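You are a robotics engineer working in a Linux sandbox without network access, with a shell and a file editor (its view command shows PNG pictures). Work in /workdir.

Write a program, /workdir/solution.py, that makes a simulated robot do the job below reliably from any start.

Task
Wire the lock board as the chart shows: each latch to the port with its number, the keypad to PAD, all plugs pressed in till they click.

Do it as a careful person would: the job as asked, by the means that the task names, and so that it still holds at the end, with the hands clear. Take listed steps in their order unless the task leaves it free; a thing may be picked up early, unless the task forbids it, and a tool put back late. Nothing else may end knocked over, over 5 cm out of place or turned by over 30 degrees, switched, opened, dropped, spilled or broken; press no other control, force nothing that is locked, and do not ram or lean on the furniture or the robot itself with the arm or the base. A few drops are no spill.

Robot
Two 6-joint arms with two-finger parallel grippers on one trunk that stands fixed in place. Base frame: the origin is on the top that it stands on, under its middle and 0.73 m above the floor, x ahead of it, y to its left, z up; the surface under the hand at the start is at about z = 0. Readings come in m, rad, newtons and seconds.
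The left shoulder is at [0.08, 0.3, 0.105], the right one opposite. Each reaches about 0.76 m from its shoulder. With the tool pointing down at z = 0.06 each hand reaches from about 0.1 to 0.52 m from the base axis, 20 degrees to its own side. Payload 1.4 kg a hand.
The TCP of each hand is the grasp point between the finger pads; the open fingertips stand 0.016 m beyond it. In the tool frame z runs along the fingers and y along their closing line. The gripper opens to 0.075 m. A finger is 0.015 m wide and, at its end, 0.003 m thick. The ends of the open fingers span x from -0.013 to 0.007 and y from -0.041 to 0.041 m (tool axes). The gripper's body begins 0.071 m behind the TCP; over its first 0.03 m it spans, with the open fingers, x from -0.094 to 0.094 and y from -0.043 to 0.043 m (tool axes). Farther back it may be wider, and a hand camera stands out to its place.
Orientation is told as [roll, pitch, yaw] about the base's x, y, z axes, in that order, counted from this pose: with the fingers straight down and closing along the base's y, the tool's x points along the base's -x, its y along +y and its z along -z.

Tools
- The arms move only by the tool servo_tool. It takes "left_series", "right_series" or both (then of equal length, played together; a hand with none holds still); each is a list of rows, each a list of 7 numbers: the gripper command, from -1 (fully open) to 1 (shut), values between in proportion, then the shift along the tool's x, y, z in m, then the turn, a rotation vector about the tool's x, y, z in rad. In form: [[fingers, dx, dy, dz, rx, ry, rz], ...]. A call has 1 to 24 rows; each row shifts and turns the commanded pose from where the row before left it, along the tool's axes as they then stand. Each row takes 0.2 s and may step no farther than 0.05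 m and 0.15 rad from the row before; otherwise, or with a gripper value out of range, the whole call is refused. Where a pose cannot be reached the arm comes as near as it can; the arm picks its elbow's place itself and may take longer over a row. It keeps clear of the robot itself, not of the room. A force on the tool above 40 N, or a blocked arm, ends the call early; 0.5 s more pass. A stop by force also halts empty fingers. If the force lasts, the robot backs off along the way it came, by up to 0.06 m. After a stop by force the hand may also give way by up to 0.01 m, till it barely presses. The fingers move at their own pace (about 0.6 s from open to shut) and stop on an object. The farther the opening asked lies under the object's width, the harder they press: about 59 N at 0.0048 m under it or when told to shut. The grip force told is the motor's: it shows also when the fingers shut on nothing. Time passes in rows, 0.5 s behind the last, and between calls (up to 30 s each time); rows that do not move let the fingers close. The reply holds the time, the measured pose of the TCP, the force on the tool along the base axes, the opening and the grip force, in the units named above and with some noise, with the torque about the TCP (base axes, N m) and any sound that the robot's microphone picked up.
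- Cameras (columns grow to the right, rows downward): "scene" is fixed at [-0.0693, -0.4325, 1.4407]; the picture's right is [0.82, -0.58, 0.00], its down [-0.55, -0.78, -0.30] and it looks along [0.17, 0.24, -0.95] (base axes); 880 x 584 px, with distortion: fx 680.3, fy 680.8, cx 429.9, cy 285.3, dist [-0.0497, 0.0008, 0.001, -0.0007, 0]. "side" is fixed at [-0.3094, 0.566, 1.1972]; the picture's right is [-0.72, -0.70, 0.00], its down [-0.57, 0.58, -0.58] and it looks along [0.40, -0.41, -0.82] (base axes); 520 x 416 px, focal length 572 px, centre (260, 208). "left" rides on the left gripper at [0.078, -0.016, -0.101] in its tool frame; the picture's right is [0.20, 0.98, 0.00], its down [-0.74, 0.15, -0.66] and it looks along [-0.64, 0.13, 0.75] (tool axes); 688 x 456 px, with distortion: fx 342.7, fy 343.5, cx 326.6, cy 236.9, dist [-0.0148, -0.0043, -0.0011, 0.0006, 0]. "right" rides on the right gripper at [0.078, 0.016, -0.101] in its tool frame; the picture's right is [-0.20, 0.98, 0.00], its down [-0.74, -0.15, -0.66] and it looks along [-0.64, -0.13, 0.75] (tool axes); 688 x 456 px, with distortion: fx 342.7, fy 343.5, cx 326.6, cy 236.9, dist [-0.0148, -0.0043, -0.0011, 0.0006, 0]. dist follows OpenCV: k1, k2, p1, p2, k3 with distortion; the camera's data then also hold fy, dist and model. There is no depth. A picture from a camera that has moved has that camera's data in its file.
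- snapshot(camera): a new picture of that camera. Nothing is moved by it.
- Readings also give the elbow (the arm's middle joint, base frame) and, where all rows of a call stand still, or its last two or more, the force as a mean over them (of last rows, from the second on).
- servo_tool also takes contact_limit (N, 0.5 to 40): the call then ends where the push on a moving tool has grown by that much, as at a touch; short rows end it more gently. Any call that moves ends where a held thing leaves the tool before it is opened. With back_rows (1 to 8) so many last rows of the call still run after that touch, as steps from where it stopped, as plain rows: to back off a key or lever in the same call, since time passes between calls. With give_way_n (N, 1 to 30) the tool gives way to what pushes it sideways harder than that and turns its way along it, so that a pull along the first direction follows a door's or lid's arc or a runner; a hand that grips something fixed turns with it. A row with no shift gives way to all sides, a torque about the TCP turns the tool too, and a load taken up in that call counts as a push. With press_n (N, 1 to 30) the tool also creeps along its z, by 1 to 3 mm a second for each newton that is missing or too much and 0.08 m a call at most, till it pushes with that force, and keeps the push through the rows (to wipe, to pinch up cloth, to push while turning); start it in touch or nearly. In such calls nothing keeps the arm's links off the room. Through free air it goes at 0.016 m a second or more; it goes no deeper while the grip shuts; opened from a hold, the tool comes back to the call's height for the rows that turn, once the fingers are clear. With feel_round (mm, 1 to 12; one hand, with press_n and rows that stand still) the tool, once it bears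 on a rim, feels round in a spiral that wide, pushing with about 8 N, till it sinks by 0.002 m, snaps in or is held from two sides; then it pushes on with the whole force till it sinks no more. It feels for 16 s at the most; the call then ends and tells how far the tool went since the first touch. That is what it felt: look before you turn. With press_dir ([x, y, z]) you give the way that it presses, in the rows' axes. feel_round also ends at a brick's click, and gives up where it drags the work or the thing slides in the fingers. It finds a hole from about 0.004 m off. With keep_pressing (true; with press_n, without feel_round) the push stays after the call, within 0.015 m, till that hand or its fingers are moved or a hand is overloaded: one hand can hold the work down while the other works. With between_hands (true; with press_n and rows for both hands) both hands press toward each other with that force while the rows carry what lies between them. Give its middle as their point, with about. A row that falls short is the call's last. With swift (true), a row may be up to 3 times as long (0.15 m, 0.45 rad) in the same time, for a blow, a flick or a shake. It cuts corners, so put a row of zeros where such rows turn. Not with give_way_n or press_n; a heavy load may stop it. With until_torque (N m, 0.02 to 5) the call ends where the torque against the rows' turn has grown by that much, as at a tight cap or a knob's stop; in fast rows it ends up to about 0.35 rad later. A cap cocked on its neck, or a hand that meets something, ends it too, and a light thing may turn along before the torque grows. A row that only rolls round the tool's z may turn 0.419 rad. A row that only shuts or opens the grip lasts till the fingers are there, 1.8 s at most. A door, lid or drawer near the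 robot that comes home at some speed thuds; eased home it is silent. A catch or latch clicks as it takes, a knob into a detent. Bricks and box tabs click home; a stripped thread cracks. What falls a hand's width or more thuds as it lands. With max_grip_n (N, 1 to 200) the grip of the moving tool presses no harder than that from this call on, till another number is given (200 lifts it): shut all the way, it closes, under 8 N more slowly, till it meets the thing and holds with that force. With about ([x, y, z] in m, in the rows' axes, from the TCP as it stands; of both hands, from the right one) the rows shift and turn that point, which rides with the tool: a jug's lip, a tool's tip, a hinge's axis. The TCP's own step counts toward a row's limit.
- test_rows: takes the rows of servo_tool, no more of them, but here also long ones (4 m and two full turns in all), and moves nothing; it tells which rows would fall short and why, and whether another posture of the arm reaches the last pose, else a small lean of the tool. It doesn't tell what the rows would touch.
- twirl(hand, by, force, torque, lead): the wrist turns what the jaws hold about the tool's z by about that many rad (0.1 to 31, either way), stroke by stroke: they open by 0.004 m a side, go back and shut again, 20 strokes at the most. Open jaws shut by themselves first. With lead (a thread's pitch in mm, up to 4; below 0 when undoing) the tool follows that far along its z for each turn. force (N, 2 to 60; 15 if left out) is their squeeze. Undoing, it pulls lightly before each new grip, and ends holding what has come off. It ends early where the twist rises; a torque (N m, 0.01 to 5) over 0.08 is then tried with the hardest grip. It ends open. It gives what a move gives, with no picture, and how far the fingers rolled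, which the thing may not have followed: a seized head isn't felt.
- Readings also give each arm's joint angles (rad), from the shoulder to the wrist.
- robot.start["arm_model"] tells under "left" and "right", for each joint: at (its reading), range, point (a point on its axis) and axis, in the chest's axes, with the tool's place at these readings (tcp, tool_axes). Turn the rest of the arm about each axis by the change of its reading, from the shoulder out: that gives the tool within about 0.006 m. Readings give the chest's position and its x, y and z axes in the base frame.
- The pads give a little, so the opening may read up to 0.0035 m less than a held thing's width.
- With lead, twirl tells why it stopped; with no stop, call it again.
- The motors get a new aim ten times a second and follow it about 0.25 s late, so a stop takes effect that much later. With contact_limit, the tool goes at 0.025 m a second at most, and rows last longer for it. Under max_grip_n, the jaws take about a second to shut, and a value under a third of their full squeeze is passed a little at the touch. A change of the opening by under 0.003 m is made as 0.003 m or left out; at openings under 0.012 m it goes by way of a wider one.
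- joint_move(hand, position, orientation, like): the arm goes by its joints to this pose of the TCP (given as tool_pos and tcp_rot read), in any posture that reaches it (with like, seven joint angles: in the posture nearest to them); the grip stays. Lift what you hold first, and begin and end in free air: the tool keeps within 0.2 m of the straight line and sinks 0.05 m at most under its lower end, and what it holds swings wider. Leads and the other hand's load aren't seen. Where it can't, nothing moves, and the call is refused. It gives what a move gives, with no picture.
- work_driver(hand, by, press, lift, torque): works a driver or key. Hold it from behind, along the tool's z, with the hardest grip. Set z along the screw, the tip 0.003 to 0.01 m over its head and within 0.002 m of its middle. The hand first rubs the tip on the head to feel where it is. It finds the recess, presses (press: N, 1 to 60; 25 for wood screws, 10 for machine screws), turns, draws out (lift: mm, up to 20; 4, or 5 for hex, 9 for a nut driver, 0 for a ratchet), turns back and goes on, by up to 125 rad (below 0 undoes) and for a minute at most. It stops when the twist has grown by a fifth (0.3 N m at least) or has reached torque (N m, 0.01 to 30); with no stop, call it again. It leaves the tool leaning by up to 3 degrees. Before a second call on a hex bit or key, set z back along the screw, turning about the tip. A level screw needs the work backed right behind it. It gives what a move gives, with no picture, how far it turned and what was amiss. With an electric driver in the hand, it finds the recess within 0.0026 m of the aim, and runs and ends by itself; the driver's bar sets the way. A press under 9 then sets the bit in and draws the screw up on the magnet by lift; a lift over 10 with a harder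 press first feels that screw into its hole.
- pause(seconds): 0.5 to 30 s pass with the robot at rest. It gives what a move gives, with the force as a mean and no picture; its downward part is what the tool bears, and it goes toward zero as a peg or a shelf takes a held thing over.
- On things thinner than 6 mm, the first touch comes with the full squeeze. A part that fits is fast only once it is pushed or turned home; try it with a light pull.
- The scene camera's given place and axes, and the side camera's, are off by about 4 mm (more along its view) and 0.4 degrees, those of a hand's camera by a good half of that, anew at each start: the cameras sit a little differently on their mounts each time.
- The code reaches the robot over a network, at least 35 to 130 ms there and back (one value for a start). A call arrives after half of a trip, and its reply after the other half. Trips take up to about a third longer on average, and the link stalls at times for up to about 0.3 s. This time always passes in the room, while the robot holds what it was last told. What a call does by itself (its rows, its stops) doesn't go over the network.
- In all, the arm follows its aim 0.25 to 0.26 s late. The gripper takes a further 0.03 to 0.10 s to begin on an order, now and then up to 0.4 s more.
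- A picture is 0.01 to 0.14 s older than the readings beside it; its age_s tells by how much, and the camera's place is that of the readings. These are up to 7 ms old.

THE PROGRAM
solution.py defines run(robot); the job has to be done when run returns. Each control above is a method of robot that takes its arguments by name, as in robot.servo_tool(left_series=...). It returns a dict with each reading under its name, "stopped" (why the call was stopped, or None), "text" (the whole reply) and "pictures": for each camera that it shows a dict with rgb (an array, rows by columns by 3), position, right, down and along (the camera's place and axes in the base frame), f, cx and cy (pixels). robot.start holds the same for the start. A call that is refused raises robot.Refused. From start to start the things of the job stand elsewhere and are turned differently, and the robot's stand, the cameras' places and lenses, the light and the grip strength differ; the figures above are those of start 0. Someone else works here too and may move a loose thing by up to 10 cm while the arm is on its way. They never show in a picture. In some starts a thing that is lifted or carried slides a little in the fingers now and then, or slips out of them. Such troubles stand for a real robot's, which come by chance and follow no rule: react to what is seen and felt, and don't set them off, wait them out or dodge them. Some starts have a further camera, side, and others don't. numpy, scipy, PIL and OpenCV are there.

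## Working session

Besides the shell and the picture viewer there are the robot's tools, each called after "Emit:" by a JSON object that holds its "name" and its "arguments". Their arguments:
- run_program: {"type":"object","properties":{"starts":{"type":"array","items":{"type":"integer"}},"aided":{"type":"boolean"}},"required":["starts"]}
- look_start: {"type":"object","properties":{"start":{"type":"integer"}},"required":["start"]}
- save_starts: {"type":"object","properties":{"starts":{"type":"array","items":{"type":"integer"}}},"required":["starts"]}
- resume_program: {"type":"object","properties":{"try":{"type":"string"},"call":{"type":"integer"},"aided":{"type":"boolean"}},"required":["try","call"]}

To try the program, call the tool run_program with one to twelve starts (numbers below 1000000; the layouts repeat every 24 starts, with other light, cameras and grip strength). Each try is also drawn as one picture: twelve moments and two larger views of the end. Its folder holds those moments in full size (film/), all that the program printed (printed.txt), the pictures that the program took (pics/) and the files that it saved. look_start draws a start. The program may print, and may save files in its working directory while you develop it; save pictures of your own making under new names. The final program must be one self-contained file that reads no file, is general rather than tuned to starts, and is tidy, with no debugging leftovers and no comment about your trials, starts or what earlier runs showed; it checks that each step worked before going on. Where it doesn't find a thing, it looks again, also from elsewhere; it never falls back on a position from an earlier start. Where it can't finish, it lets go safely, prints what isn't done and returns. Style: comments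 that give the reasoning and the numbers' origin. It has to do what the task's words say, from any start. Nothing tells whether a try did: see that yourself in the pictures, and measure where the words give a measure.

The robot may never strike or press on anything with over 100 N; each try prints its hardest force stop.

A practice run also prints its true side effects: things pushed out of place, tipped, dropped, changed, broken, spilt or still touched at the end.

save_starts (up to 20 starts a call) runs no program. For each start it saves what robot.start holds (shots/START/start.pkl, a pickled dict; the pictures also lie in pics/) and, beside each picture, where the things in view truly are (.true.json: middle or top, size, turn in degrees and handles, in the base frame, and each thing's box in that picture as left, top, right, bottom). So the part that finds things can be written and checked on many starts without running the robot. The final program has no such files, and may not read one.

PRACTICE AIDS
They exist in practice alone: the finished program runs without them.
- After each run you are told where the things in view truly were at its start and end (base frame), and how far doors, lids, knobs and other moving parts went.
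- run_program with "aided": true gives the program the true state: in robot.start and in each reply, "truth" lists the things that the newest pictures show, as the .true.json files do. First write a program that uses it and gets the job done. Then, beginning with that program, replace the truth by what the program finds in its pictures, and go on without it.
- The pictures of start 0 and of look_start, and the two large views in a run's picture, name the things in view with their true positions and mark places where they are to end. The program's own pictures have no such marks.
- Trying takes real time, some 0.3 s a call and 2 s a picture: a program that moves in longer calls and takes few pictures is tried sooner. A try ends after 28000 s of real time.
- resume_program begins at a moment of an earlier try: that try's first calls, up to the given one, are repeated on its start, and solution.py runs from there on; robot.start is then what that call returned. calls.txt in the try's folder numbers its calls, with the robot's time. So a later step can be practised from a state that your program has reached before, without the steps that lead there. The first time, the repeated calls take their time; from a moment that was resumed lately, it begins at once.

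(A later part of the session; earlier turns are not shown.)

```bash
cd /workdir; cat src/40_arm.py src/50_room.py
```

```text
# ---------------------------------------------------------------------------
# An arm that learns where it truly is
# ---------------------------------------------------------------------------

# How far each joint trails its command while it moves (rad), and how stiff it is (N m / rad);
# both fitted to the joints' readings against their commands.
FRICTION = np.array([0.0045, 0.012, 0.0, 0.007, 0.010, 0.008, 0.008])
STIFFNESS = np.array([80, 80, np.inf, 80, 20, 20, 20])
# The unknowns between readings and truth, with their spread: six joint offsets, the give of
# shoulder and elbow with reach, the plate's place, and a small rest (shift, turn) that holds
# only near the pose where it was seen.
ERROR_SPREAD = np.array([0.03, 0.02, 0.02, 0.04, 0.04, 0.05, 0.03, 0.03, 0.012, 0.012, 0.001,
                         0.001, 0.001, 0.001, 0.005, 0.005, 0.005])
LOCAL = slice(11, 17)
FULL_OPENING = 0.075


class Setback(Exception):
    """A step did not work out; the job goes on from what is then seen."""


class Arm:
    def __init__(self, robot, hand):
        self.robot, self.hand = robot, hand
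        self.mount = camera_mount(hand)
        self.error, self.cov = np.zeros(len(ERROR_SPREAD)), np.diag(ERROR_SPREAD ** 2)
        self.grip = -1.0
        self.heard = ""
        self.q = None
        self.read(robot.start)
        self.command = self.q                   # the joint angles last commanded

    # -- where the hand is

    def read(self, reply):
        h = self.hand
        R = Rotation.from_euler("xyz", reply[h + "_tcp_rot"]).as_matrix() @ TOOL_DOWN
        # The pose is read more finely than the joints.
        q = inverse(h, np.array(reply[h + "_tool_pos"]), R)
        coarse = np.array(reply[h + "_joint angles"])
        q = q if q is not None and np.abs(q - coarse).max() < 0.02 else coarse
        if self.q is not None:
            kept = np.ones(len(self.error))
            kept[LOCAL] = np.exp(-norm(q - self.q) / 0.6)
            self.error *= kept
            self.cov = self.cov * np.outer(kept, kept) + np.diag((1 - kept ** 2) * ERROR_SPREAD ** 2)
        self.q = q
        self.opening, self.squeeze = reply[h + "_grip_width"], reply[h + "_grasp_force"]
        self.heard += str(reply.get("heard", ""))
        self.reply = reply
        return reply

    def true_pose(self, q, error=None):
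        error = self.error if error is None else error
        _, _, (shoulder, elbow, _, wrist) = forward(self.hand, q)
        offset = np.array([*error[:2], 0.0, *error[2:6]])
        offset[1] += error[6] * (np.hypot(*(wrist - shoulder)[:2]) - 0.3)
        offset[3] += error[7] * (np.hypot(*(wrist - elbow)[:2]) - 0.25)
        p, R, _ = forward(self.hand, q + offset)
        return p + error[8:11] + error[11:14], rot(error[14:17]) @ R

    @property
    def pose(self):
        return self.true_pose(self.q)

    def at(self, point):
        """Where a point that rides with the tool is."""
        p, R = self.pose
        return p + R @ point

    def joints_for(self, p, R, rounds=3):
        """The readings at which the tool truly has this pose; None if the arm is too short."""
        aim_p, aim_R = p, R
        for _ in range(rounds):
            q = inverse(self.hand, aim_p, aim_R)
            if q is None:
                return None
            got_p, got_R = self.true_pose(q)
            aim_p, aim_R = aim_p + p - got_p, R @ got_R.T @ aim_R
        return inverse(self.hand, aim_p, aim_R)

    def camera_pose(self, error=None):
        p, R = self.true_pose(self.q, error)
        return R @ self.mount[0], p + R @ self.mount[1]

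    def filtered(self, misfit, noise, loose):
        """The error and its covariance after a measurement; misfits beyond `loose` fade out."""
        x, prior = self.error.copy(), np.linalg.inv(self.cov)
        for scale in (8 * loose, 4 * loose, 2 * loose, loose, loose):
            e, J = misfit(x), slope(misfit, x, 1e-4)
            w = 1 / (noise ** 2 * (1 + (e / scale) ** 2) ** 2)
            information = prior + J.T @ (J * w[:, None])
            x -= np.linalg.solve(information, J.T @ (w * e) + prior @ (x - self.error))
        return x, np.linalg.inv(information)

    def picture(self):
        view = View(self.robot.snapshot(camera=self.hand)["pictures"][self.hand])
        view.R, view.t = self.camera_pose()
        for polygon in finger_outlines(view, self.mount, self.opening):
            cv2.fillConvexPoly(view.free, np.round(polygon).astype(np.int32), 0.0)
        view.free[355:] = 0                     # the gripper's rails fill the picture's foot
        return view

    def sight_plate(self, view, plate):
        """Correct the arm's error by the plate's landmarks; gives how many of them agree."""
        def centre(error):
            p, R = self.true_pose(self.q, error)
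            return p + R[:, 2] * max(p[2], 0.0)

        if view.shows([plate.point(x, y) for x, y, _, _ in MARKS]).sum() < 3:
            return 0
        J = slope(centre, self.error, 1e-4)
        doubt = 1000 * np.sqrt(np.trace(J @ self.cov @ J.T))
        error, cov, agree = self.error, self.cov, 0
        if doubt > 8:
            seen, _ = search_plate([view], plate.origin, (0.07, 0.07), plate.yaw + np.radians(np.arange(-10, 11, 2)))
            points, pixels = seen.marks_in(view, 9.0)
            points = plate.point(*seen.local(points).T)
        else:
            points, pixels = plate.marks_in(view, 3 * doubt + 3)
        for final in (False, True):
            if len(points) < 3:
                agree = 0
                break

            def misfit(x):
                return (view.project(points, self.camera_pose(x)) - pixels).ravel()

            error, cov = self.filtered(misfit, 0.3, 1.5)
            agree = int((np.linalg.norm(misfit(error).reshape(-1, 2), axis=1) < 1.2).sum())
            if not final:
                view.R, view.t = self.camera_pose(error)
                points, pixels = plate.marks_in(view, 2.4)
        if agree >= (3 if doubt <= 8 else 7):
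            self.error, self.cov = error, cov
        else:
            agree = 0
        view.R, view.t = self.camera_pose()
        return agree

    # -- moving

    def send(self, joints, **options):
        """Command these joint angles in turn, in rows within the servo's limits."""
        rows = []
        last_p, last_R, _ = forward(self.hand, self.command)
        for q in joints:
            p, R, _ = forward(self.hand, q)
            turn = rot_vector(last_R.T @ R)
            n = int(max(norm(p - last_p) / 0.049, norm(turn) / 0.148)) + 1
            rows += [[float(v) for v in (self.grip, *(last_R @ rot(turn * k / n)).T @ (p - last_p) / n, *turn / n)]
                     for k in range(n)]
            last_p, last_R, self.command = p, R, q
        for i in range(0, len(rows), 24):
            stopped = self.read(self.robot.servo_tool(**{self.hand + "_series": rows[i:i + 24]}, **options))["stopped"]
            if stopped:
                self.rebase()
                raise Setback(f"the {self.hand} arm was stopped: {stopped}")

    def rebase(self):
        """Make the commanded pose known again, by a joint move to where the arm is."""
        self.command = np.clip(self.q, Q_LOW + 0.01, Q_HIGH - 0.01)
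        p, R, _ = forward(self.hand, self.command)
        angles = Rotation.from_matrix(R @ TOOL_DOWN).as_euler("xyz")
        self.read(self.robot.joint_move(hand=self.hand, position=p.tolist(), orientation=angles.tolist(),
                                        like=self.command.tolist()))

    def open_to(self, width):
        """The fingers' opening from the next move on; 0 shuts them."""
        self.grip = 1 - 2 * width / FULL_OPENING

    def wait(self, rows=1, **options):
        self.send([self.command] * rows, **options)

    def through(self, joints, **options):
        """Follow joint waypoints, each joint led by its friction so that it arrives."""
        if min(map(joint_margin, joints)) < -0.05:
            raise Setback(f"the {self.hand} arm does not reach")
        commands, last, lead = [], self.q, np.clip(self.command - self.q, -2.5 * FRICTION, 2.5 * FRICTION)
        for q in joints:
            way, moving = np.sign(q - last), np.abs(q - last) > 0.0012
            # A joint that already pulls the right way keeps the lead that it has shown to need.
            lead = np.where(moving, way * np.where(way * lead > 0.7 * FRICTION, way * lead, FRICTION), lead)
            last = np.where(moving, q, last)
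            commands.append(np.clip(q + lead, Q_LOW + 0.002, Q_HIGH - 0.002))
        self.send(commands, **options)

    def move(self, *poses, step=0.03, **options):
        """Go in straight lines through `poses`, by `step` in a row at most."""
        joints, (last_p, last_R) = [], self.pose
        for p, R in poses:
            turn = rot_vector(R @ last_R.T)
            n = int(max(norm(p - last_p) / step, norm(turn) / 0.125)) + 1
            joints += [self.joints_for(last_p + (p - last_p) * k / n, rot(turn * k / n) @ last_R)
                       for k in range(1, n + 1)]
            last_p, last_R = p, R
        self.through(joints, **options)

    def settle(self, pose, point, tolerance, tries):
        """Nudge the joints until the tool's `point` is within the tolerance of its aim."""
        for _ in range(tries):
            if norm((pose[0] + pose[1] @ point - self.at(point)) * [1, 1, 0.6]) < tolerance:
                break
            self.move(pose)

    def bearing_down(self, pose, point, force):
        """The command under which the soft joints have this pose while `point` bears a load."""
        def height(q):
            p, R, _ = forward(self.hand, q)
            return (p + R @ point)[2:]

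        q = self.joints_for(*pose)
        return None if q is None else q - slope(height, q, 1e-4)[0] * force / STIFFNESS
# ---------------------------------------------------------------------------
# What the hand has to keep clear of
# ---------------------------------------------------------------------------

def finger_balls():
    """One finger as balls (x, y, z, radius), with its pad in the plane y = 0."""
    balls = []
    for z in np.array([12.7, 6, -1, -8, -16, -27, -40, -55]) / 1000:
        x0, x1, y0, y1 = (np.interp(-z, -FINGER[:, 0], FINGER[:, k]) for k in range(1, 5))
        r = (y1 - y0) / 2
        balls += [[x, y0 + r, z, r] for x in np.linspace(x0 + r, x1 - r, int((x1 - x0) / 0.011) + 2)]
    return np.array(balls)


FINGER_BALLS = finger_balls()
# The gripper's body, its motor and the camera, in tool axes, from the robot's data and pictures.
BODY_BALLS = np.array([[x, y, -0.086, 0.016] for x in (-0.08, -0.055, -0.03, -0.003) for y in (-0.029, 0, 0.029)]
                      + [[-0.044, 0, -0.13, 0.04], [0.085, 0.012, -0.108, 0.026], [0.085, -0.012, -0.108, 0.026]])
CHART_LEAN, CHART_FOOT, CHART_WIDTH = np.radians(30), 128.0, 410.0
# Boxes on the plate and beside it, with the level of their tops (mm over the bench). The keypad
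# counts as 5 mm higher, for its keys; the last one is the neighbour's station.
BOXES = np.array([(0, 0, 2000, 2000, 0), (*PLATE_BOX, 3), (*BOARD_BOX, 18), (*KEYPAD_BOX, 23)]
                 + [(*box, 18) for box in LATCH_BOX.values()]
                 + [(x, 207 * np.sign(y), 9, 5, 18) for x, y in LATCH.values()] + [(0, 1470, 2000, 1000, 110)], float)


def arm_balls(arm, q, opening):
    """Hand and links as balls in the base frame. The farther from the fingertips, the less well
    their place is known, so they grow by 6 % of that distance."""
    finger = FINGER_BALLS + [0, opening / 2, 0, 0]
    hand = np.vstack([finger, finger * [1, -1, 1, 1], BODY_BALLS])
    hand[:, 3] += 0.06 * np.maximum(0.0127 - hand[:, 2], 0)
    p, R = arm.true_pose(q)
    hand[:, :3] = hand[:, :3] @ R.T + p
    shoulder, elbow, pitch, yaw = forward(arm.hand, q)[2]
    links = np.vstack([np.linspace(shoulder, elbow, 5)[2:], np.linspace(elbow, pitch, 5)[1:], yaw])
    return np.vstack([hand, np.c_[links, np.full(len(links), 0.055)]])


def thinned(hand, joints):
    """Of closely spaced waypoints, those that make one servo row each."""
    poses = [forward(hand, q)[:2] for q in joints]
    kept, (last_p, last_R) = [], poses[0]
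    for q, pose, (p, R) in zip(joints[1:], poses[1:], poses[2:]):
        if norm(p - last_p) > 0.043 or norm(rot_vector(last_R.T @ R)) > 0.14:
            kept.append(q)
            last_p, last_R = pose
    return kept + [joints[-1]]


def plug_balls(plug):
    return np.array([[*(plug.place + z * plug.nose), r]
                     for z, r in ((0.016, 0.003), (0.006, 0.008), (-0.006, 0.008), (-0.019, 0.004))])


def find_chart(view, plate):
    """The chart's span along the plate's y (mm), from its two green columns; else all it could take."""
    z, y = np.mgrid[30:200:5.0, -450:451:5.0]
    rgb = view.sample(view.balanced(), plate.point(CHART_FOOT + 15 + z * np.tan(CHART_LEAN), y, z - 1000 * TOP))
    green = np.mean((rgb[..., 1] - rgb[..., 0]) / (rgb[..., 1] + 10) > 0.25, 0)
    middles = np.arange(-150, 151, 5)
    score = [min(green[np.abs(y[0] - middle - side) < 45].mean() for side in (-135, 135)) for middle in middles]
    middle, doubt = (middles[np.argmax(score)], 20) if max(score) > 0.25 else (0, 110)
    return middle - CHART_WIDTH / 2 - doubt, middle + CHART_WIDTH / 2 + doubt


class Room:
    def __init__(self, plate, arms):
        self.plate, self.arms = plate, arms
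        self.chart = -315.0, 315.0
        self.seated = {}                        # the plugs that have clicked, by socket
        self.loose = []                         # the other plugs, as last seen

    def on_bench(self, place):
        """Whether a place belongs to this work: within the arms' reach, off chart and neighbour."""
        x, y, _ = self.plate.local(place)
        return (min(norm(place - arm_base(hand)) for hand in SIDE) < 0.66 and place[0] > 0 and y < 470
                and not (x > CHART_FOOT + 25 and self.chart[0] + 20 < y < self.chart[1] - 20))

    def obstacles(self, arm, target=None):
        """Balls for the camera pole, the arms' columns, the other arm and all plugs but `target`."""
        other = self.arms["left" if arm.hand == "right" else "right"]
        balls = [[[0, 0, z, 0.03 if z > 0.05 else 0.06] for z in np.arange(0.02, 0.5, 0.04)],
                 [[*arm_base(hand)[:2], z, 0.055] for hand in SIDE for z in (0.02, 0.07)],
                 arm_balls(other, other.q, other.opening)[2 * len(FINGER_BALLS) - 10:] + [0, 0, 0, 0.02]]
        for plug in [*self.seated.values(), *self.loose]:
            if target is None or norm(plug.place - target.place) > 0.013:
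                balls.append(plug_balls(plug))
        return np.vstack(balls)

    def gap(self, arm, q, opening, obstacles):
        """The least distance between the arm at these joint angles and the room."""
        balls = arm_balls(arm, q, opening)
        x, y, z = self.plate.local(balls[:, :3]).T[:, :, None] + np.array([0, 0, 1000 * TOP])[:, None, None]
        beyond = np.array([np.abs(x - BOXES[:, 0]) - BOXES[:, 2], np.abs(y - BOXES[:, 1]) - BOXES[:, 3], z - BOXES[:, 4]])
        boxes = np.linalg.norm(np.maximum(beyond, 0), axis=0) + np.minimum(beyond.max(0), 0)
        before = (CHART_FOOT - x) * np.cos(CHART_LEAN) + z * np.sin(CHART_LEAN)
        chart = np.max([before, self.chart[0] - y, y - self.chart[1]], 0)
        others = cdist(balls[:, :3], obstacles[:, :3]) - obstacles[:, 3]
        return (np.hstack([boxes / 1000, chart / 1000, others]).min(1) - balls[:, 3]).min()

    def strain(self, arm, poses, opening, obstacles):
        """A cost that grows as joints near their ends or the hand nears the room; inf if it can't be."""
        joints = [arm.joints_for(*pose, rounds=1) for pose in poses]
        margin = min(map(joint_margin, joints))
        if margin < 0.03:
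            return np.inf
        gap = min(self.gap(arm, q, opening, obstacles) for q in joints)
        return np.inf if gap < -0.001 else 0.15 / margin + np.exp(-gap / 0.004)

    def route(self, arm, goal, height):
        """Joint waypoints to `goal` and the least gap along them.

        They lie on a line in joint space, but the shoulder leans back as far as it takes to
        pass at `height` and clear of things.
        """
        obstacles = self.obstacles(arm)
        ends = [arm.true_pose(q)[0] for q in (arm.q, goal)]
        length = norm(ends[1] - ends[0]) + 0.04 * np.abs(goal - arm.q)[4:].max()
        n = int(max(length / 0.012, norm(goal - arm.q) / 0.05)) + 1
        joints, least = [], np.inf
        for share in np.arange(1, n) / n:
            line = arm.q + (goal - arm.q) * share
            level = min(height, ends[0][2] + 1.5 * length * share, ends[1][2] + 1.5 * length * (1 - share))
            for lean in np.arange(0, 0.8, 0.025):
                q = line - [0, lean, 0, 0, 0, 0, 0]
                if arm.true_pose(q)[0][2] >= level and self.gap(arm, q, arm.opening, obstacles) > 0.008:
                    break
            else:
                q, least = line, min(least, self.gap(arm, line, arm.opening, obstacles))
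            joints.append(q)
        return thinned(arm.hand, [arm.q, *joints, goal]), least

    def rest(self, arm):
        """Joint angles with the arm drawn in, high, and turned 80 degrees away from the plate."""
        x, y, _ = self.plate.origin - arm_base(arm.hand)
        away = np.arctan2(y, x) + SIDE[arm.hand] * np.radians(80)
        return inverse(arm.hand, arm_base(arm.hand) + 0.24 * heading(away) + 0.11 * UP,
                       tool_axes(away + np.pi, np.radians(-35)))

    def viewpoint(self, arm, target, earlier=()):
        """Cost, pose and line of sight for a look at `target`, unlike the `earlier` lines of sight."""
        # The line of sight through the middle of the picture's upper half, clear of the fingers.
        sight = np.array([-0.39, 0.08 * SIDE[arm.hand], 0.917])
        obstacles, best = self.obstacles(arm), (np.inf, None, None)
        for facing, tilt, far in itertools.product(range(0, 360, 30), (-30, -15, 0, 15, 30), (0.24, 0.29, 0.34)):
            R = tool_axes(np.radians(facing), np.radians(tilt))
            ray = R @ sight
            p = target - far * ray - R @ arm.mount[1]
            q = inverse(arm.hand, p, R)
            if q is not None:
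                # Best from near by and from above, but with the fingers over the arching cords.
                cost = (8 * far + 3 * (1 + ray[2]) + 30 * max(0.16 - p[2], 0) + 0.6 * norm(q - arm.q)
                        + sum(3 * np.exp(-norm(ray - other) / 0.3) for other in earlier))
                if cost < best[0]:
                    cost += self.strain(arm, [(p, R)], FULL_OPENING, obstacles)
                    best = min(best, (cost, (p, R), ray), key=first)
        return best
```

```bash
cd /workdir; cat src/60_plan.py
```

```text
# ---------------------------------------------------------------------------
# Choosing how to take a plug, turn it in the fingers and push it home
# ---------------------------------------------------------------------------
# `held` is a plug's place in the tool frame and its nose's angle from the fingers' direction.
# A plug lies level but goes in upright, and the hand can't lean by the 90 degrees between. So
# it is held lightly and its nose is pushed against the side of a box, which turns it upright.

SOCKETS = {"keypad": KEYPAD, "PAD": PAD, **{f"latch {n}": LATCH[n] for n in LATCH},
           **{f"port {n}": PORT[n] for n in PORT}}
GRIP = np.array([-0.001, 0.0, 0.0105])    # the middle of the pads' hold, about which a plug turns
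PICK_OPENING = 0.032                      # 9 mm to spare on each side; a lead's plugs lie 48 mm apart
RELEASE_OPENING = 0.028
ANGLES = np.radians([15, 25, 5, 35, -5])  # angles to turn a plug to; the camera sees the nose best from 15 on


def wall_spots():
    """Places on the sides of board and latches (mm) with room before them, and the way into each."""
    spots = [(-104, y, 0) for y in (-40, 0, 40)] + [(x, 70 * s, -90 * s) for x in (-80, -25, 25) for s in (1, -1)]
    for n, (x, y) in LATCH.items():
        s = np.sign(y)
        spots += [(x + dx, 202 * s, -90 * s) for dx in (-17.5, 17.5) if (n, dx) != (6, -17.5)]
        spots += [(x + dx, 132 * s, 90 * s) for dx in (-14, 14)]
    return spots + [(-124, 150, 0), (-124, 185, 0), (88, 180, 180), (88, -180, 180)]


def held_at(angle):
    """As a plug is taken: by its body, a little ahead of the middle, since it slides out as it turns."""
    return np.r_[GRIP - 0.001 * rot_y(angle)[:, 2], angle]


def turned_to(held, angle):
    return np.r_[GRIP + rot_y(angle - held[3]) @ (held[:3] - GRIP), angle]


def tip_of(kind, held):
    return placed(SHAPE[kind].tip * UP, held_pose(held))


def upright_pose(kind, held, facing, place):
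    """The tool's pose that stands the plug upright with its tip at `place`."""
    R = tool_axes(facing, -held[3])
    return place - R @ tip_of(kind, held), R


def shifted(pose, by):
    return pose[0] + by, pose[1]


def backed(pose, by):
    return pose[0] - by * pose[1][:, 2], pose[1]


class Turn:
    """Turning a held plug to `angle` by pushing its nose toward the heading `way` against a wall."""

    def __init__(self, kind, held, angle, spot, way):
        self.kind, self.held, self.angle, self.spot, self.way = kind, held, angle, spot, way
        self.sense = 1 if held[3] > angle else -1
        self.facing = way if self.sense > 0 else way + np.pi
        # The nose ends 5 degrees short of upright, and starts at most 52 from it, or it would
        # rather slide back between the pads than turn.
        self.last_tilt = self.sense * np.radians(5) - angle
        self.first_tilt = self.sense * min(self.sense * self.last_tilt, np.radians(52) - self.sense * held[3])

    def pose(self, share, push=0.0):
        """The tool's pose when that share of the turn is done and the tip is `push` past the wall."""
        angle = self.held[3] + share * (self.angle - self.held[3])
        tilt = self.first_tilt + share * (self.last_tilt - self.first_tilt)
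        R = tool_axes(self.facing, tilt)
        shape = SHAPE[self.kind]
        # The wall is 15 mm high. The tip starts low, so as not to slip over it while the plug
        # lags; at the end only the nose may lie under the wall's top.
        depth = np.interp(share, [0, 0.3, 1], [0.0095, 0.0105, shape.tip - shape.half[2] - 0.002])
        tip = self.spot - depth * UP + (push - shape.nose[:, 0].max() * np.cos(angle + tilt)) * heading(self.way)
        return tip - R @ tip_of(self.kind, turned_to(self.held, angle)), R


class Planner:
    """The cheapest ways in which one arm can bring a plug from near `source` into a socket."""

    def __init__(self, room, arm, kind, socket, source):
        self.room, self.arm, self.kind, self.source = room, arm, kind, source
        self.hole = room.plate.point(*SOCKETS[socket])
        self.obstacles = room.obstacles(arm)
        self.known = {}

    def insertion(self, held, across):
        """Cost and facing. `across` tells that the pads hold the plug's wider side between them."""
        if not np.radians(-15) < held[3] < np.radians(45):
            return np.inf, None
        # A red plug is round. A blue one's wider side has to lie along the plate's x.
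        facings = range(0, 360, 15) if self.kind == "red" else (90, 270) if across else (0, 180)
        best = np.inf, None
        for facing in self.room.plate.yaw + np.radians(facings):
            pose = upright_pose(self.kind, held, facing, self.hole - 0.009 * UP)
            # The cord leaves the hand on the side away from the camera, best toward where it came from.
            trail = (self.source - self.hole) @ heading(facing) / norm(self.source - self.hole)
            cost = ((held[3] - ANGLES[0]) / np.radians(20)) ** 2 + 0.3 * (1 + trail)
            if cost < best[0]:
                cost += self.room.strain(self.arm, [pose, shifted(pose, 0.04 * UP)], RELEASE_OPENING, self.obstacles)
                best = min(best, (cost, facing), key=first)
        return best

    def turn(self, held, angle, bound):
        """Cost and Turn, if there is one under the bound."""
        plate, best = self.room.plate, (bound, None)
        for (x, y, way), skew in itertools.product(wall_spots(), (0, -20, 20)):
            spot = plate.point(x, y)
            detour = norm(spot - self.source) + norm(self.hole - spot) - norm(self.hole - self.source)
            cost = 1.5 + 8 * detour + abs(skew) / 25
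            if cost < best[0]:
                turn = Turn(self.kind, held, angle, spot, plate.yaw + np.radians(way + skew))
                start = turn.pose(0, -0.006)
                poses = [start, turn.pose(1), shifted(start, 0.035 * UP)]
                cost += self.room.strain(self.arm, poses, 0.015, self.obstacles)
                best = min(best, (cost, turn), key=first)
        return best if best[1] else (np.inf, None)

    def way(self, held, across):
        """Cost, the Turn that is needed or None, and the facing in which to push the plug in."""
        cost, facing = self.insertion(held, across)
        best = cost, None, facing
        for angle in ANGLES[np.abs(ANGLES - held[3]) > np.radians(15)]:
            if (angle, across) not in self.known:
                self.known[angle, across] = self.insertion(held_at(angle), across)
            cost, facing = self.known[angle, across]
            if cost + 1.5 < best[0]:
                more, turn = self.turn(held, angle, best[0] - cost)
                best = min(best, (cost + more, turn, facing), key=first)
        return best

    def grasp(self, plug, bound=np.inf, near=None, onward=True):
        """Cost, the tool's pose and `held`; best with the tool's axes like `near`.

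        Unless `onward`, what can be done with the plug afterward doesn't count.
        """
        options = []
        for quarter, angle, roll, skew in itertools.product(range(4), range(-95, 116, 10), (0, -14, 14), (0, -14, 14)):
            # The pads square up a plug that they meet a little rolled or askew.
            R = plug.axes @ rot_z(np.radians(90 * quarter + roll)) @ rot_y(-np.radians(angle)) @ rot_z(np.radians(skew))
            if R[2, 2] < -0.6:
                cost = abs(roll) / 8 + abs(skew) / 14 + (max(abs(angle) - 65, 0) / 25) ** 2 + (1 + R[2, 2])
                if near is not None:
                    cost += 1.5 * (3 - np.trace(near.T @ R))
                options += [(cost + 1.5 * shallow, R, angle, quarter % 2 == 0, shallow) for shallow in (0, 1)]
        obstacles, best = self.room.obstacles(self.arm, plug), (bound, None, None)
        # A plug that seems sunk in the bench shows that the arm is higher than it is thought to be.
        sunk = max(0.0, -placed(SHAPE[plug.kind].body, plug.pose)[:, 2].min()) * UP
        for cost, R, angle, across, shallow in sorted(options, key=first):
            if cost >= best[0]:
                break
            held = held_at(np.radians(angle)) + [0, 0, 0.003 * shallow, 0]
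            pose = plug.place - R @ held[:3], R
            cost += self.room.strain(self.arm, [shifted(pose, sunk), backed(pose, 0.055)], PICK_OPENING, obstacles)
            if onward and cost < best[0]:
                key = "way", angle, across or self.kind == "red"
                    self.known[key] = self.way(held_at(np.radians(angle)), key[2])[0]
                cost += self.known[key]
            best = min(best, (cost, pose, held), key=first)
        return best if best[1] else (np.inf, None, None)
```

```bash
cd /workdir; cat src/70_job.py src/90_run.py
```

```text
# ---------------------------------------------------------------------------
# The job
# ---------------------------------------------------------------------------

# The blue lead may lie on the red ones, so it goes first. Far latches go before near ones,
# whose cords would arch in the hand's way.
WIRING = [("blue", "keypad", "PAD")] + [("red", f"latch {n}", f"port {n}") for n in (2, 4, 6, 1, 3, 5)]
HIGH, LOW = 0.16, 0.10          # the TCP's height on its way: over the cords, or with a lead that is tied
SURE = 0.6                      # the share of a plug's outline that has to agree; a cord reaches 0.57
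LIGHT_GRIP = 1.5                # N: holds a plug, yet lets 2 to 4 N at its nose turn it


def off_ray(view, through, point):
    """How far a point lies from the line of sight through another."""
    return norm(np.cross(point - view.t, through - view.t)) / norm(through - view.t)


def are_mates(a, b):
    """Whether two plugs lie as those of an untouched lead do: level, parallel and side by side."""
    between = b.place - a.place
    return (a.flat and b.flat and a.nose @ b.nose > 0.9 and 0.03 < norm(between) < 0.065
            and abs(between @ a.nose) < 0.015)


class Job:
    def __init__(self, robot):
        self.robot = robot
        self.arms = {hand: Arm(robot, hand) for hand in SIDE}
        self.room = None
        self.active = None          # the arm that is away from its rest
        self.spots = []             # where the scene camera sees red or blue that no hand has looked at
        self.taken_from = None      # the pose at which the plug in the hand was taken
        self.sighted = set()

    # -- getting about

    def prepare(self):
        """Find the plate, check the hand cameras' mounts and clear the view."""
        for hand, arm in self.arms.items():
            place = measure_mount(View(self.robot.start["pictures"][hand]), arm.mount, arm.opening)
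            if place is not None:
                arm.mount = arm.mount[0], place
        turns = np.radians(np.arange(-12, 13, 2))
        plate, _ = search_plate([View(self.robot.start["pictures"]["scene"])], (0.4, 0.05), (0.15, 0.35), turns)
        self.room = Room(plate, self.arms)
        for arm in sorted(self.arms.values(), key=lambda arm: -self.room.route(arm, self.room.rest(arm), HIGH)[1]):
            self.park(arm)
        view = self.overview()
        self.room.plate, score = search_plate([view], (0.4, 0.05), (0.15, 0.35), turns)
        self.room.chart = find_chart(view, self.room.plate)
        self.note_spots(view)

    def overview(self):
        return View(self.robot.snapshot(camera="scene")["pictures"]["scene"])

    def note_spots(self, view):
        self.spots = []
        for kind in SHAPE:
            depth = cv2.distanceTransform((view.colour(kind) > 0).astype(np.uint8), cv2.DIST_L2, 5)
            rows, cols = np.nonzero((depth >= cv2.dilate(depth, np.ones((5, 5)))) & (depth > 1.9) & (depth < 7))
            if len(rows):
                rays = view.rays(np.c_[cols, rows])
                places = view.t + rays * (0.007 - view.t[2]) / rays[:, 2:]
                self.spots += [(kind, place) for place in places if self.room.on_bench(place)]

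    def travel(self, arm, pose, height):
        goal = arm.joints_for(*pose)
        if joint_margin(goal) < 0:
            raise Setback(f"the {arm.hand} arm does not reach")
        self.go(arm, goal, height)

    def go(self, arm, goal, height):
        joints, gap = self.room.route(arm, goal, height)
        if gap < 0:
            # No lean clears that line, so go by way of the rest, where the arm is drawn in.
            between = self.room.rest(arm)
            between[0] = arm.q[0]
            arm.through(self.room.route(arm, between, height)[0])
            joints, _ = self.room.route(arm, goal, height)
        arm.through(joints)

    def park(self, arm):
        arm.open_to(FULL_OPENING)
        self.go(arm, self.room.rest(arm), HIGH)

    def use(self, arm):
        """Only one arm is out at a time. Before its first work it finds itself by the plate."""
        if self.active not in (None, arm):
            self.park(self.active)
        self.active = arm
        earlier = []
        while arm.hand not in self.sighted:
            _, pose, ray = self.room.viewpoint(arm, self.room.plate.point(-20, 50 * SIDE[arm.hand]), earlier)
            if pose is None or len(earlier) > 4:
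                raise Setback(f"the {arm.hand} hand does not see the plate")
            earlier.append(ray)
            self.travel(arm, pose, HIGH)
            if arm.sight_plate(arm.picture(), self.room.plate):
                self.sighted.add(arm.hand)

    def look(self, arm):
        view = arm.picture()
        arm.sight_plate(view, self.room.plate)
        return view

    # -- finding plugs

    def look_at(self, target, earlier):
        """A picture of that place by the hand that gets there best, from a new side."""
        options = [(*self.room.viewpoint(arm, target, earlier), arm) for arm in self.arms.values()]
        _, pose, ray, arm = min(options, key=lambda option: option[0] + 1.5 * (option[3] is not self.active))
        if pose is None:
            return None
        earlier.append(ray)
        self.use(arm)
        arm.open_to(FULL_OPENING)
        self.travel(arm, pose, HIGH)
        return self.look(arm)

    def loose_in(self, view, kind, centre, radius, level=0.012):
        """The plugs near `centre` that are in no socket."""
        seated = [plug.place for plug in self.room.seated.values() if plug.kind == kind]

        def wanted(place):
            return norm(place - centre) < radius and all(off_ray(view, place, other) > 0.009 for other in seated)

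        return [plug for plug in plugs_in(view, kind, wanted, level)
                if plug.quality > SURE and -0.015 < plug.place[2] < 0.1 and self.room.on_bench(plug.place)
                and all(norm(plug.place - other) > 0.015 for other in seated)]

    def remember(self, view, kind, centre, radius):
        """Bring the list of loose plugs up to date for the part of the bench that the view shows well."""
        def shown(place):
            return (norm(place - centre) < radius and norm(place - view.t) < 0.42
                    and view.shows(place + 0.02 * CORNERS * [1, 1, 0]).all())

        found = self.loose_in(view, kind, centre, radius)
        self.room.loose = [old for old in self.room.loose if old.kind != kind or not shown(old.place)
                           and all(norm(old.place - new.place) > 0.025 for new in found)] + found
        self.spots = [(colour, place) for colour, place in self.spots if colour != kind or not shown(place)]
        return found

    def best_of(self, plugs, kind, socket):
        """Cost, plug, planner and grasp pose: the cheapest way to get one of the plugs into the socket."""
        hole, best = self.room.plate.point(*SOCKETS[socket]), (np.inf, None, None, None)
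        for plug in sorted(plugs, key=lambda plug: norm(plug.place - hole)):
            for arm in self.arms.values():
                extra = 12 * norm(plug.place - hole) + 0.5 * (arm is not self.active) + plug.trouble
                planner = Planner(self.room, arm, kind, socket, plug.place)
                cost, pose, _ = planner.grasp(plug, best[0] - extra)
                best = min(best, (cost + extra, plug, planner, pose), key=first)
        return best

    def find_spare(self, kind, socket):
        """The best plug of an unused lead for the socket."""
        plate, hole = self.room.plate, self.room.plate.point(*SOCKETS[socket])
        side = np.sign(SOCKETS[socket][1])
        ring = [plate.point(x, s * y, -11) for s in (side, -side) for y in (290, 460) for x in (-200, 0)]
        earlier = []
        for search in range(2 + len(ring)):
            if search == 1:
                self.rest()
                self.note_spots(self.overview())
            while True:
                spots = [place for colour, place in self.spots
                         if colour == kind and (search > 0 or plate.local(place)[1] * side > 0)]
                if not spots:
                    break
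                near = min(spots, key=lambda place: norm(place - hole))
                group = [place for place in spots if norm(place - near) < 0.2]
                target = (np.min(group, 0) + np.max(group, 0)) / 2
                view = self.look_at(target, [])
                self.spots = [spot for spot in self.spots if spot[1] is not near]
                if view:
                    self.remember(view, kind, target, 0.3)
            view = self.look_at(ring[search - 2], earlier) if search > 1 else None
            if view:
                self.remember(view, kind, ring[search - 2], 0.3)
            best = self.best_of([plug for plug in self.room.loose if plug.kind == kind], kind, socket)
            if best[1]:
                return best[1:]
        raise Setback(f"no {kind} lead is in reach for {socket}")

    def find_partner(self, kind, socket, tied):
        """The free end of the lead whose other plug sits in the socket `tied`."""
        anchor = self.room.seated[tied]
        spares = [plug for plug in self.room.loose if plug.kind == kind and plug.spare]
        earlier = []
        # The free end mostly stands 50 to 90 mm from the other; its cord reaches 0.28 m.
        around = [0.04 * anchor.trail] * 3 + [0.13 * heading(a) for a in np.arange(4) * np.pi / 2 + 0.8]
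        for offset in around:
            target = anchor.place * [1, 1, 0.5] + offset
            view = self.look_at(target, earlier)
            if view is None:
                continue
            found = self.remember(view, kind, anchor.place, 0.26)
            for plug in found:
                plug.spare = (any(are_mates(plug, other) for other in found)
                              or plug.flat and any(norm(plug.place - old.place) < 0.015 for old in spares))
            ends = [plug for plug in found if not plug.spare]
            if ends:
                end = min(ends, key=lambda plug: norm(plug.place - anchor.place) + 0.1 * plug.flat - 0.2 * plug.quality)
                best = self.best_of([end], kind, socket)
                if best[1]:
                    return best[1:]
        raise Setback(f"the free end of the lead in {tied} is not in sight or in reach")

    def track(self, view, plug):
        """The same plug in a new picture."""
        others = [other.place for other in self.room.loose if other is not plug]
        seen = [refine_plug([view], plug.kind, plug.pose, plug.flat)]
        if seen[0].quality < 0.78:
            seen += [new for new in self.loose_in(view, plug.kind, plug.place, 0.06, plug.place[2])
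                     if all(norm(new.place - other) > min(0.015, norm(new.place - plug.place)) for other in others)]
        new = max(seen, key=lambda new: new.quality - 4 * norm(new.place - plug.place))
        self.room.loose = [other for other in self.room.loose if other is not plug]
        if new.quality < 0.5:
            raise Setback("the plug is no longer where it was")
        new.spare = False
        self.room.loose.append(new)
        return new

    # -- handling a plug

    def pick(self, plug, planner, pose):
        """Close in on the plug with a new look at each stage, take it and lift it; gives `held`."""
        arm, stages, stage = planner.arm, (0.055, 0.018, 0.0), 0
        self.use(arm)
        arm.open_to(PICK_OPENING)
        self.travel(arm, backed(pose, stages[0]), HIGH)
        for _ in range(9):
            plug = self.track(self.look(arm), plug)
            _, pose, held = planner.grasp(plug, near=arm.pose[1])
            if pose is None:
                raise Setback("the plug can't be taken as it lies")
            turn = norm(rot_vector(arm.pose[1].T @ pose[1]))
            off = norm((pose[1].T @ (arm.at(GRIP) - pose[0]) - GRIP)[:2]) + 0.015 * turn
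            if turn > 0.6 or stage == 1 and off > 0.016:
                stage = 0
                arm.move(backed(arm.pose, 0.02))
                self.travel(arm, backed(pose, stages[0]), LOW)
            elif off > (0.025, 0.007)[stage]:
                arm.move(backed(pose, stages[stage]))
            else:
                stage += 1
                arm.move(backed(pose, stages[stage] + 0.012), backed(pose, stages[stage]), step=0.012)
                if stage == 2:
                    break
        else:
            raise Setback("the plug keeps moving")
        arm.settle(pose, GRIP, 0.002, 1)
        arm.open_to(0)
        arm.wait(max_grip_n=200)
        self.taken_from = pose
        self.room.loose = [other for other in self.room.loose if other is not plug and not are_mates(plug, other)]
        self.check_grip(arm)
        arm.move(backed(pose, stages[0]))
        return self.see_held(arm, plug.kind, held, (0.006, 0.006, 0.45))

    @staticmethod
    def check_grip(arm):
        if not 0.0122 < arm.opening < 0.0157:
            raise Setback("the fingers hold no plug by its body")

    def see_held(self, arm, kind, guess, reach):
        self.check_grip(arm)
        view = self.look(arm).seen_from(arm.mount)
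        held, quality = fit_held(view, kind, guess, reach)
        if quality < 0.6:
            held, quality = max((held, quality), fit_held(view, kind, guess, (0.009, 0.009, 0.7)), key=lambda fit: fit[1])
        if quality < 0.4:
            raise Setback("the plug sits badly in the fingers")
        return held

    def turn(self, arm, turn, height):
        """Turn the plug in the fingers against a wall; gives the new `held`."""
        kind = turn.kind
        self.travel(arm, shifted(turn.pose(0, -0.006), 0.03 * UP), height)
        held = self.see_held(arm, kind, turn.held, (0.003, 0.003, 0.2))
        turn = Turn(kind, held, turn.angle, turn.spot, turn.way)
        start = turn.pose(0, -0.005)
        arm.move(shifted(start, 0.015 * UP), start, step=0.012)
        arm.settle(start, tip_of(kind, held), 0.0012, 2)
        arm.wait(2, max_grip_n=LIGHT_GRIP)
        # The soft arm takes about 3 mm to come up with the force that turns the plug.
        push = 0.003
        arm.move(*[turn.pose(share, push) for share in np.linspace(0, 1, 8)], step=0.005)
        for again in (True, True, False):
            half = turned_to(turn.held, (turn.held[3] + turn.angle) / 2)
            held = self.see_held(arm, kind, half, (0.006, 0.007, abs(half[3] - turn.angle) + 0.2))
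            short = turn.sense * (held[3] - turn.angle)
            if not (again and np.radians(7) < short < np.radians(30)):
                break
            push += min(0.022 * short, 0.005)
            arm.move(turn.pose(1, push))
        arm.wait(2, max_grip_n=200)
        clear = shifted(arm.pose, -0.003 * heading(turn.way))
        arm.move(clear, shifted(clear, 0.03 * UP))
        return held

    def push(self, arm, kind, held, facing, place):
        """Push straight down at `place` in steps of force until it clicks; tells whether it did."""
        tip, hole_level = tip_of(kind, held), place[2]
        arm.heard = ""
        arm.move(upright_pose(kind, held, facing, place))
        lead = np.clip(arm.command - arm.q, -FRICTION, FRICTION)
        # A plug snaps in at 15 to 22 N, 9 mm deep; from about 27 N on it slides in the fingers.
        for depth, force in ((0.004, 11), (0.009, 19), (0.009, 26)):
            goal = arm.bearing_down(upright_pose(kind, held, facing, place - depth * UP), tip, force) + lead
            arm.send([*np.linspace(arm.command, goal, 5)[1:], goal])
            if "snap" in arm.heard or hole_level - arm.at(tip)[2] < 0.0022:
                break
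        arm.send([(arm.command + arm.q) / 2, arm.q])
        return "snap" in arm.heard

    def insert(self, arm, kind, socket, held, facing, height):
        hole = self.room.plate.point(*SOCKETS[socket])
        self.travel(arm, upright_pose(kind, held, facing, hole + 0.03 * UP), height)
        held = self.see_held(arm, kind, held, (0.003, 0.003, 0.2))
        for ahead in (0, 0, 0.002, -0.002):
            aim = hole + ahead * heading(facing)
            arm.move(upright_pose(kind, held, facing, aim + 0.008 * UP), step=0.012)
            held = self.see_held(arm, kind, held, (0.002, 0.002, 0.12))
            over = upright_pose(kind, held, facing, aim + 0.003 * UP)
            arm.move(over)
            arm.settle(over, tip_of(kind, held), 0.001, 3)
            if self.push(arm, kind, held, facing, aim):
                return held
            arm.move(shifted(arm.pose, 0.012 * UP), step=0.004)
        raise Setback(f"the plug does not click into {socket}")

    def release(self, arm):
        arm.open_to(RELEASE_OPENING)
        for _ in range(3):
            arm.wait(2, max_grip_n=200)
            if arm.opening > 0.022:
                break
        self.taken_from = None
        arm.move(shifted(arm.pose, 0.02 * UP), backed(shifted(arm.pose, 0.02 * UP), 0.025), step=0.015)

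    def connect(self, kind, socket, tied):
        """Put a plug into the socket: a new lead's, or the free end of the one in the socket `tied`."""
        plug, planner, pose = self.find_partner(kind, socket, tied) if tied else self.find_spare(kind, socket)
        self.seat(planner, socket, self.pick(plug, planner, pose), LOW if tied else HIGH)

    def seat(self, planner, socket, held, height):
        arm, kind = planner.arm, planner.kind
        across = arm.opening + arm.squeeze / 59000 > 0.0144
        planner.obstacles = self.room.obstacles(arm)
        for _ in range(3):
            cost, turn, facing = planner.way(held, across)
            if facing is None:
                raise Setback("the plug can't be pushed in as it is held")
            if turn is None:
                break
            held = self.turn(arm, turn, height)
            height = LOW
        else:
            raise Setback("the plug does not turn in the fingers")
        self.insert(arm, kind, socket, held, facing, height)
        seated = Plug(kind, (tool_axes(facing), planner.hole + SHAPE[kind].half[2] * UP), 1.0, 0.0)
        seated.trail = -heading(facing)
        self.room.seated[socket] = seated
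        self.release(arm)

    def rest(self):
        if self.active:
            self.park(self.active)
        self.active = None

    def recover(self):
        """Put down whatever the hand holds where it was taken, and rise."""
        arm = self.active
        if arm is None:
            return
        if self.taken_from and arm.opening > 0.005:
            pose, self.taken_from = self.taken_from, None
            arm.wait(max_grip_n=200)
            self.travel(arm, backed(pose, 0.055), LOW)
            arm.move(backed(pose, 0.02))
        self.release(arm)

    def next_step(self):
        for kind, a, b in sorted(WIRING, key=lambda lead: not any(end in self.room.seated for end in lead[1:])):
            for socket, other in ((a, b), (b, a)):
                if socket not in self.room.seated:
                    return kind, socket, other if other in self.room.seated else None
        return None

    def work(self):
        setbacks = 0
        while self.next_step() and setbacks < 8:
            try:
                self.connect(*self.next_step())
            except Setback as why:
                setbacks += 1
                print("Trying again:", why)
                self.recover()
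        self.rest()
def run(robot):
    job = Job(robot)
    job.prepare()
    job.work()
```

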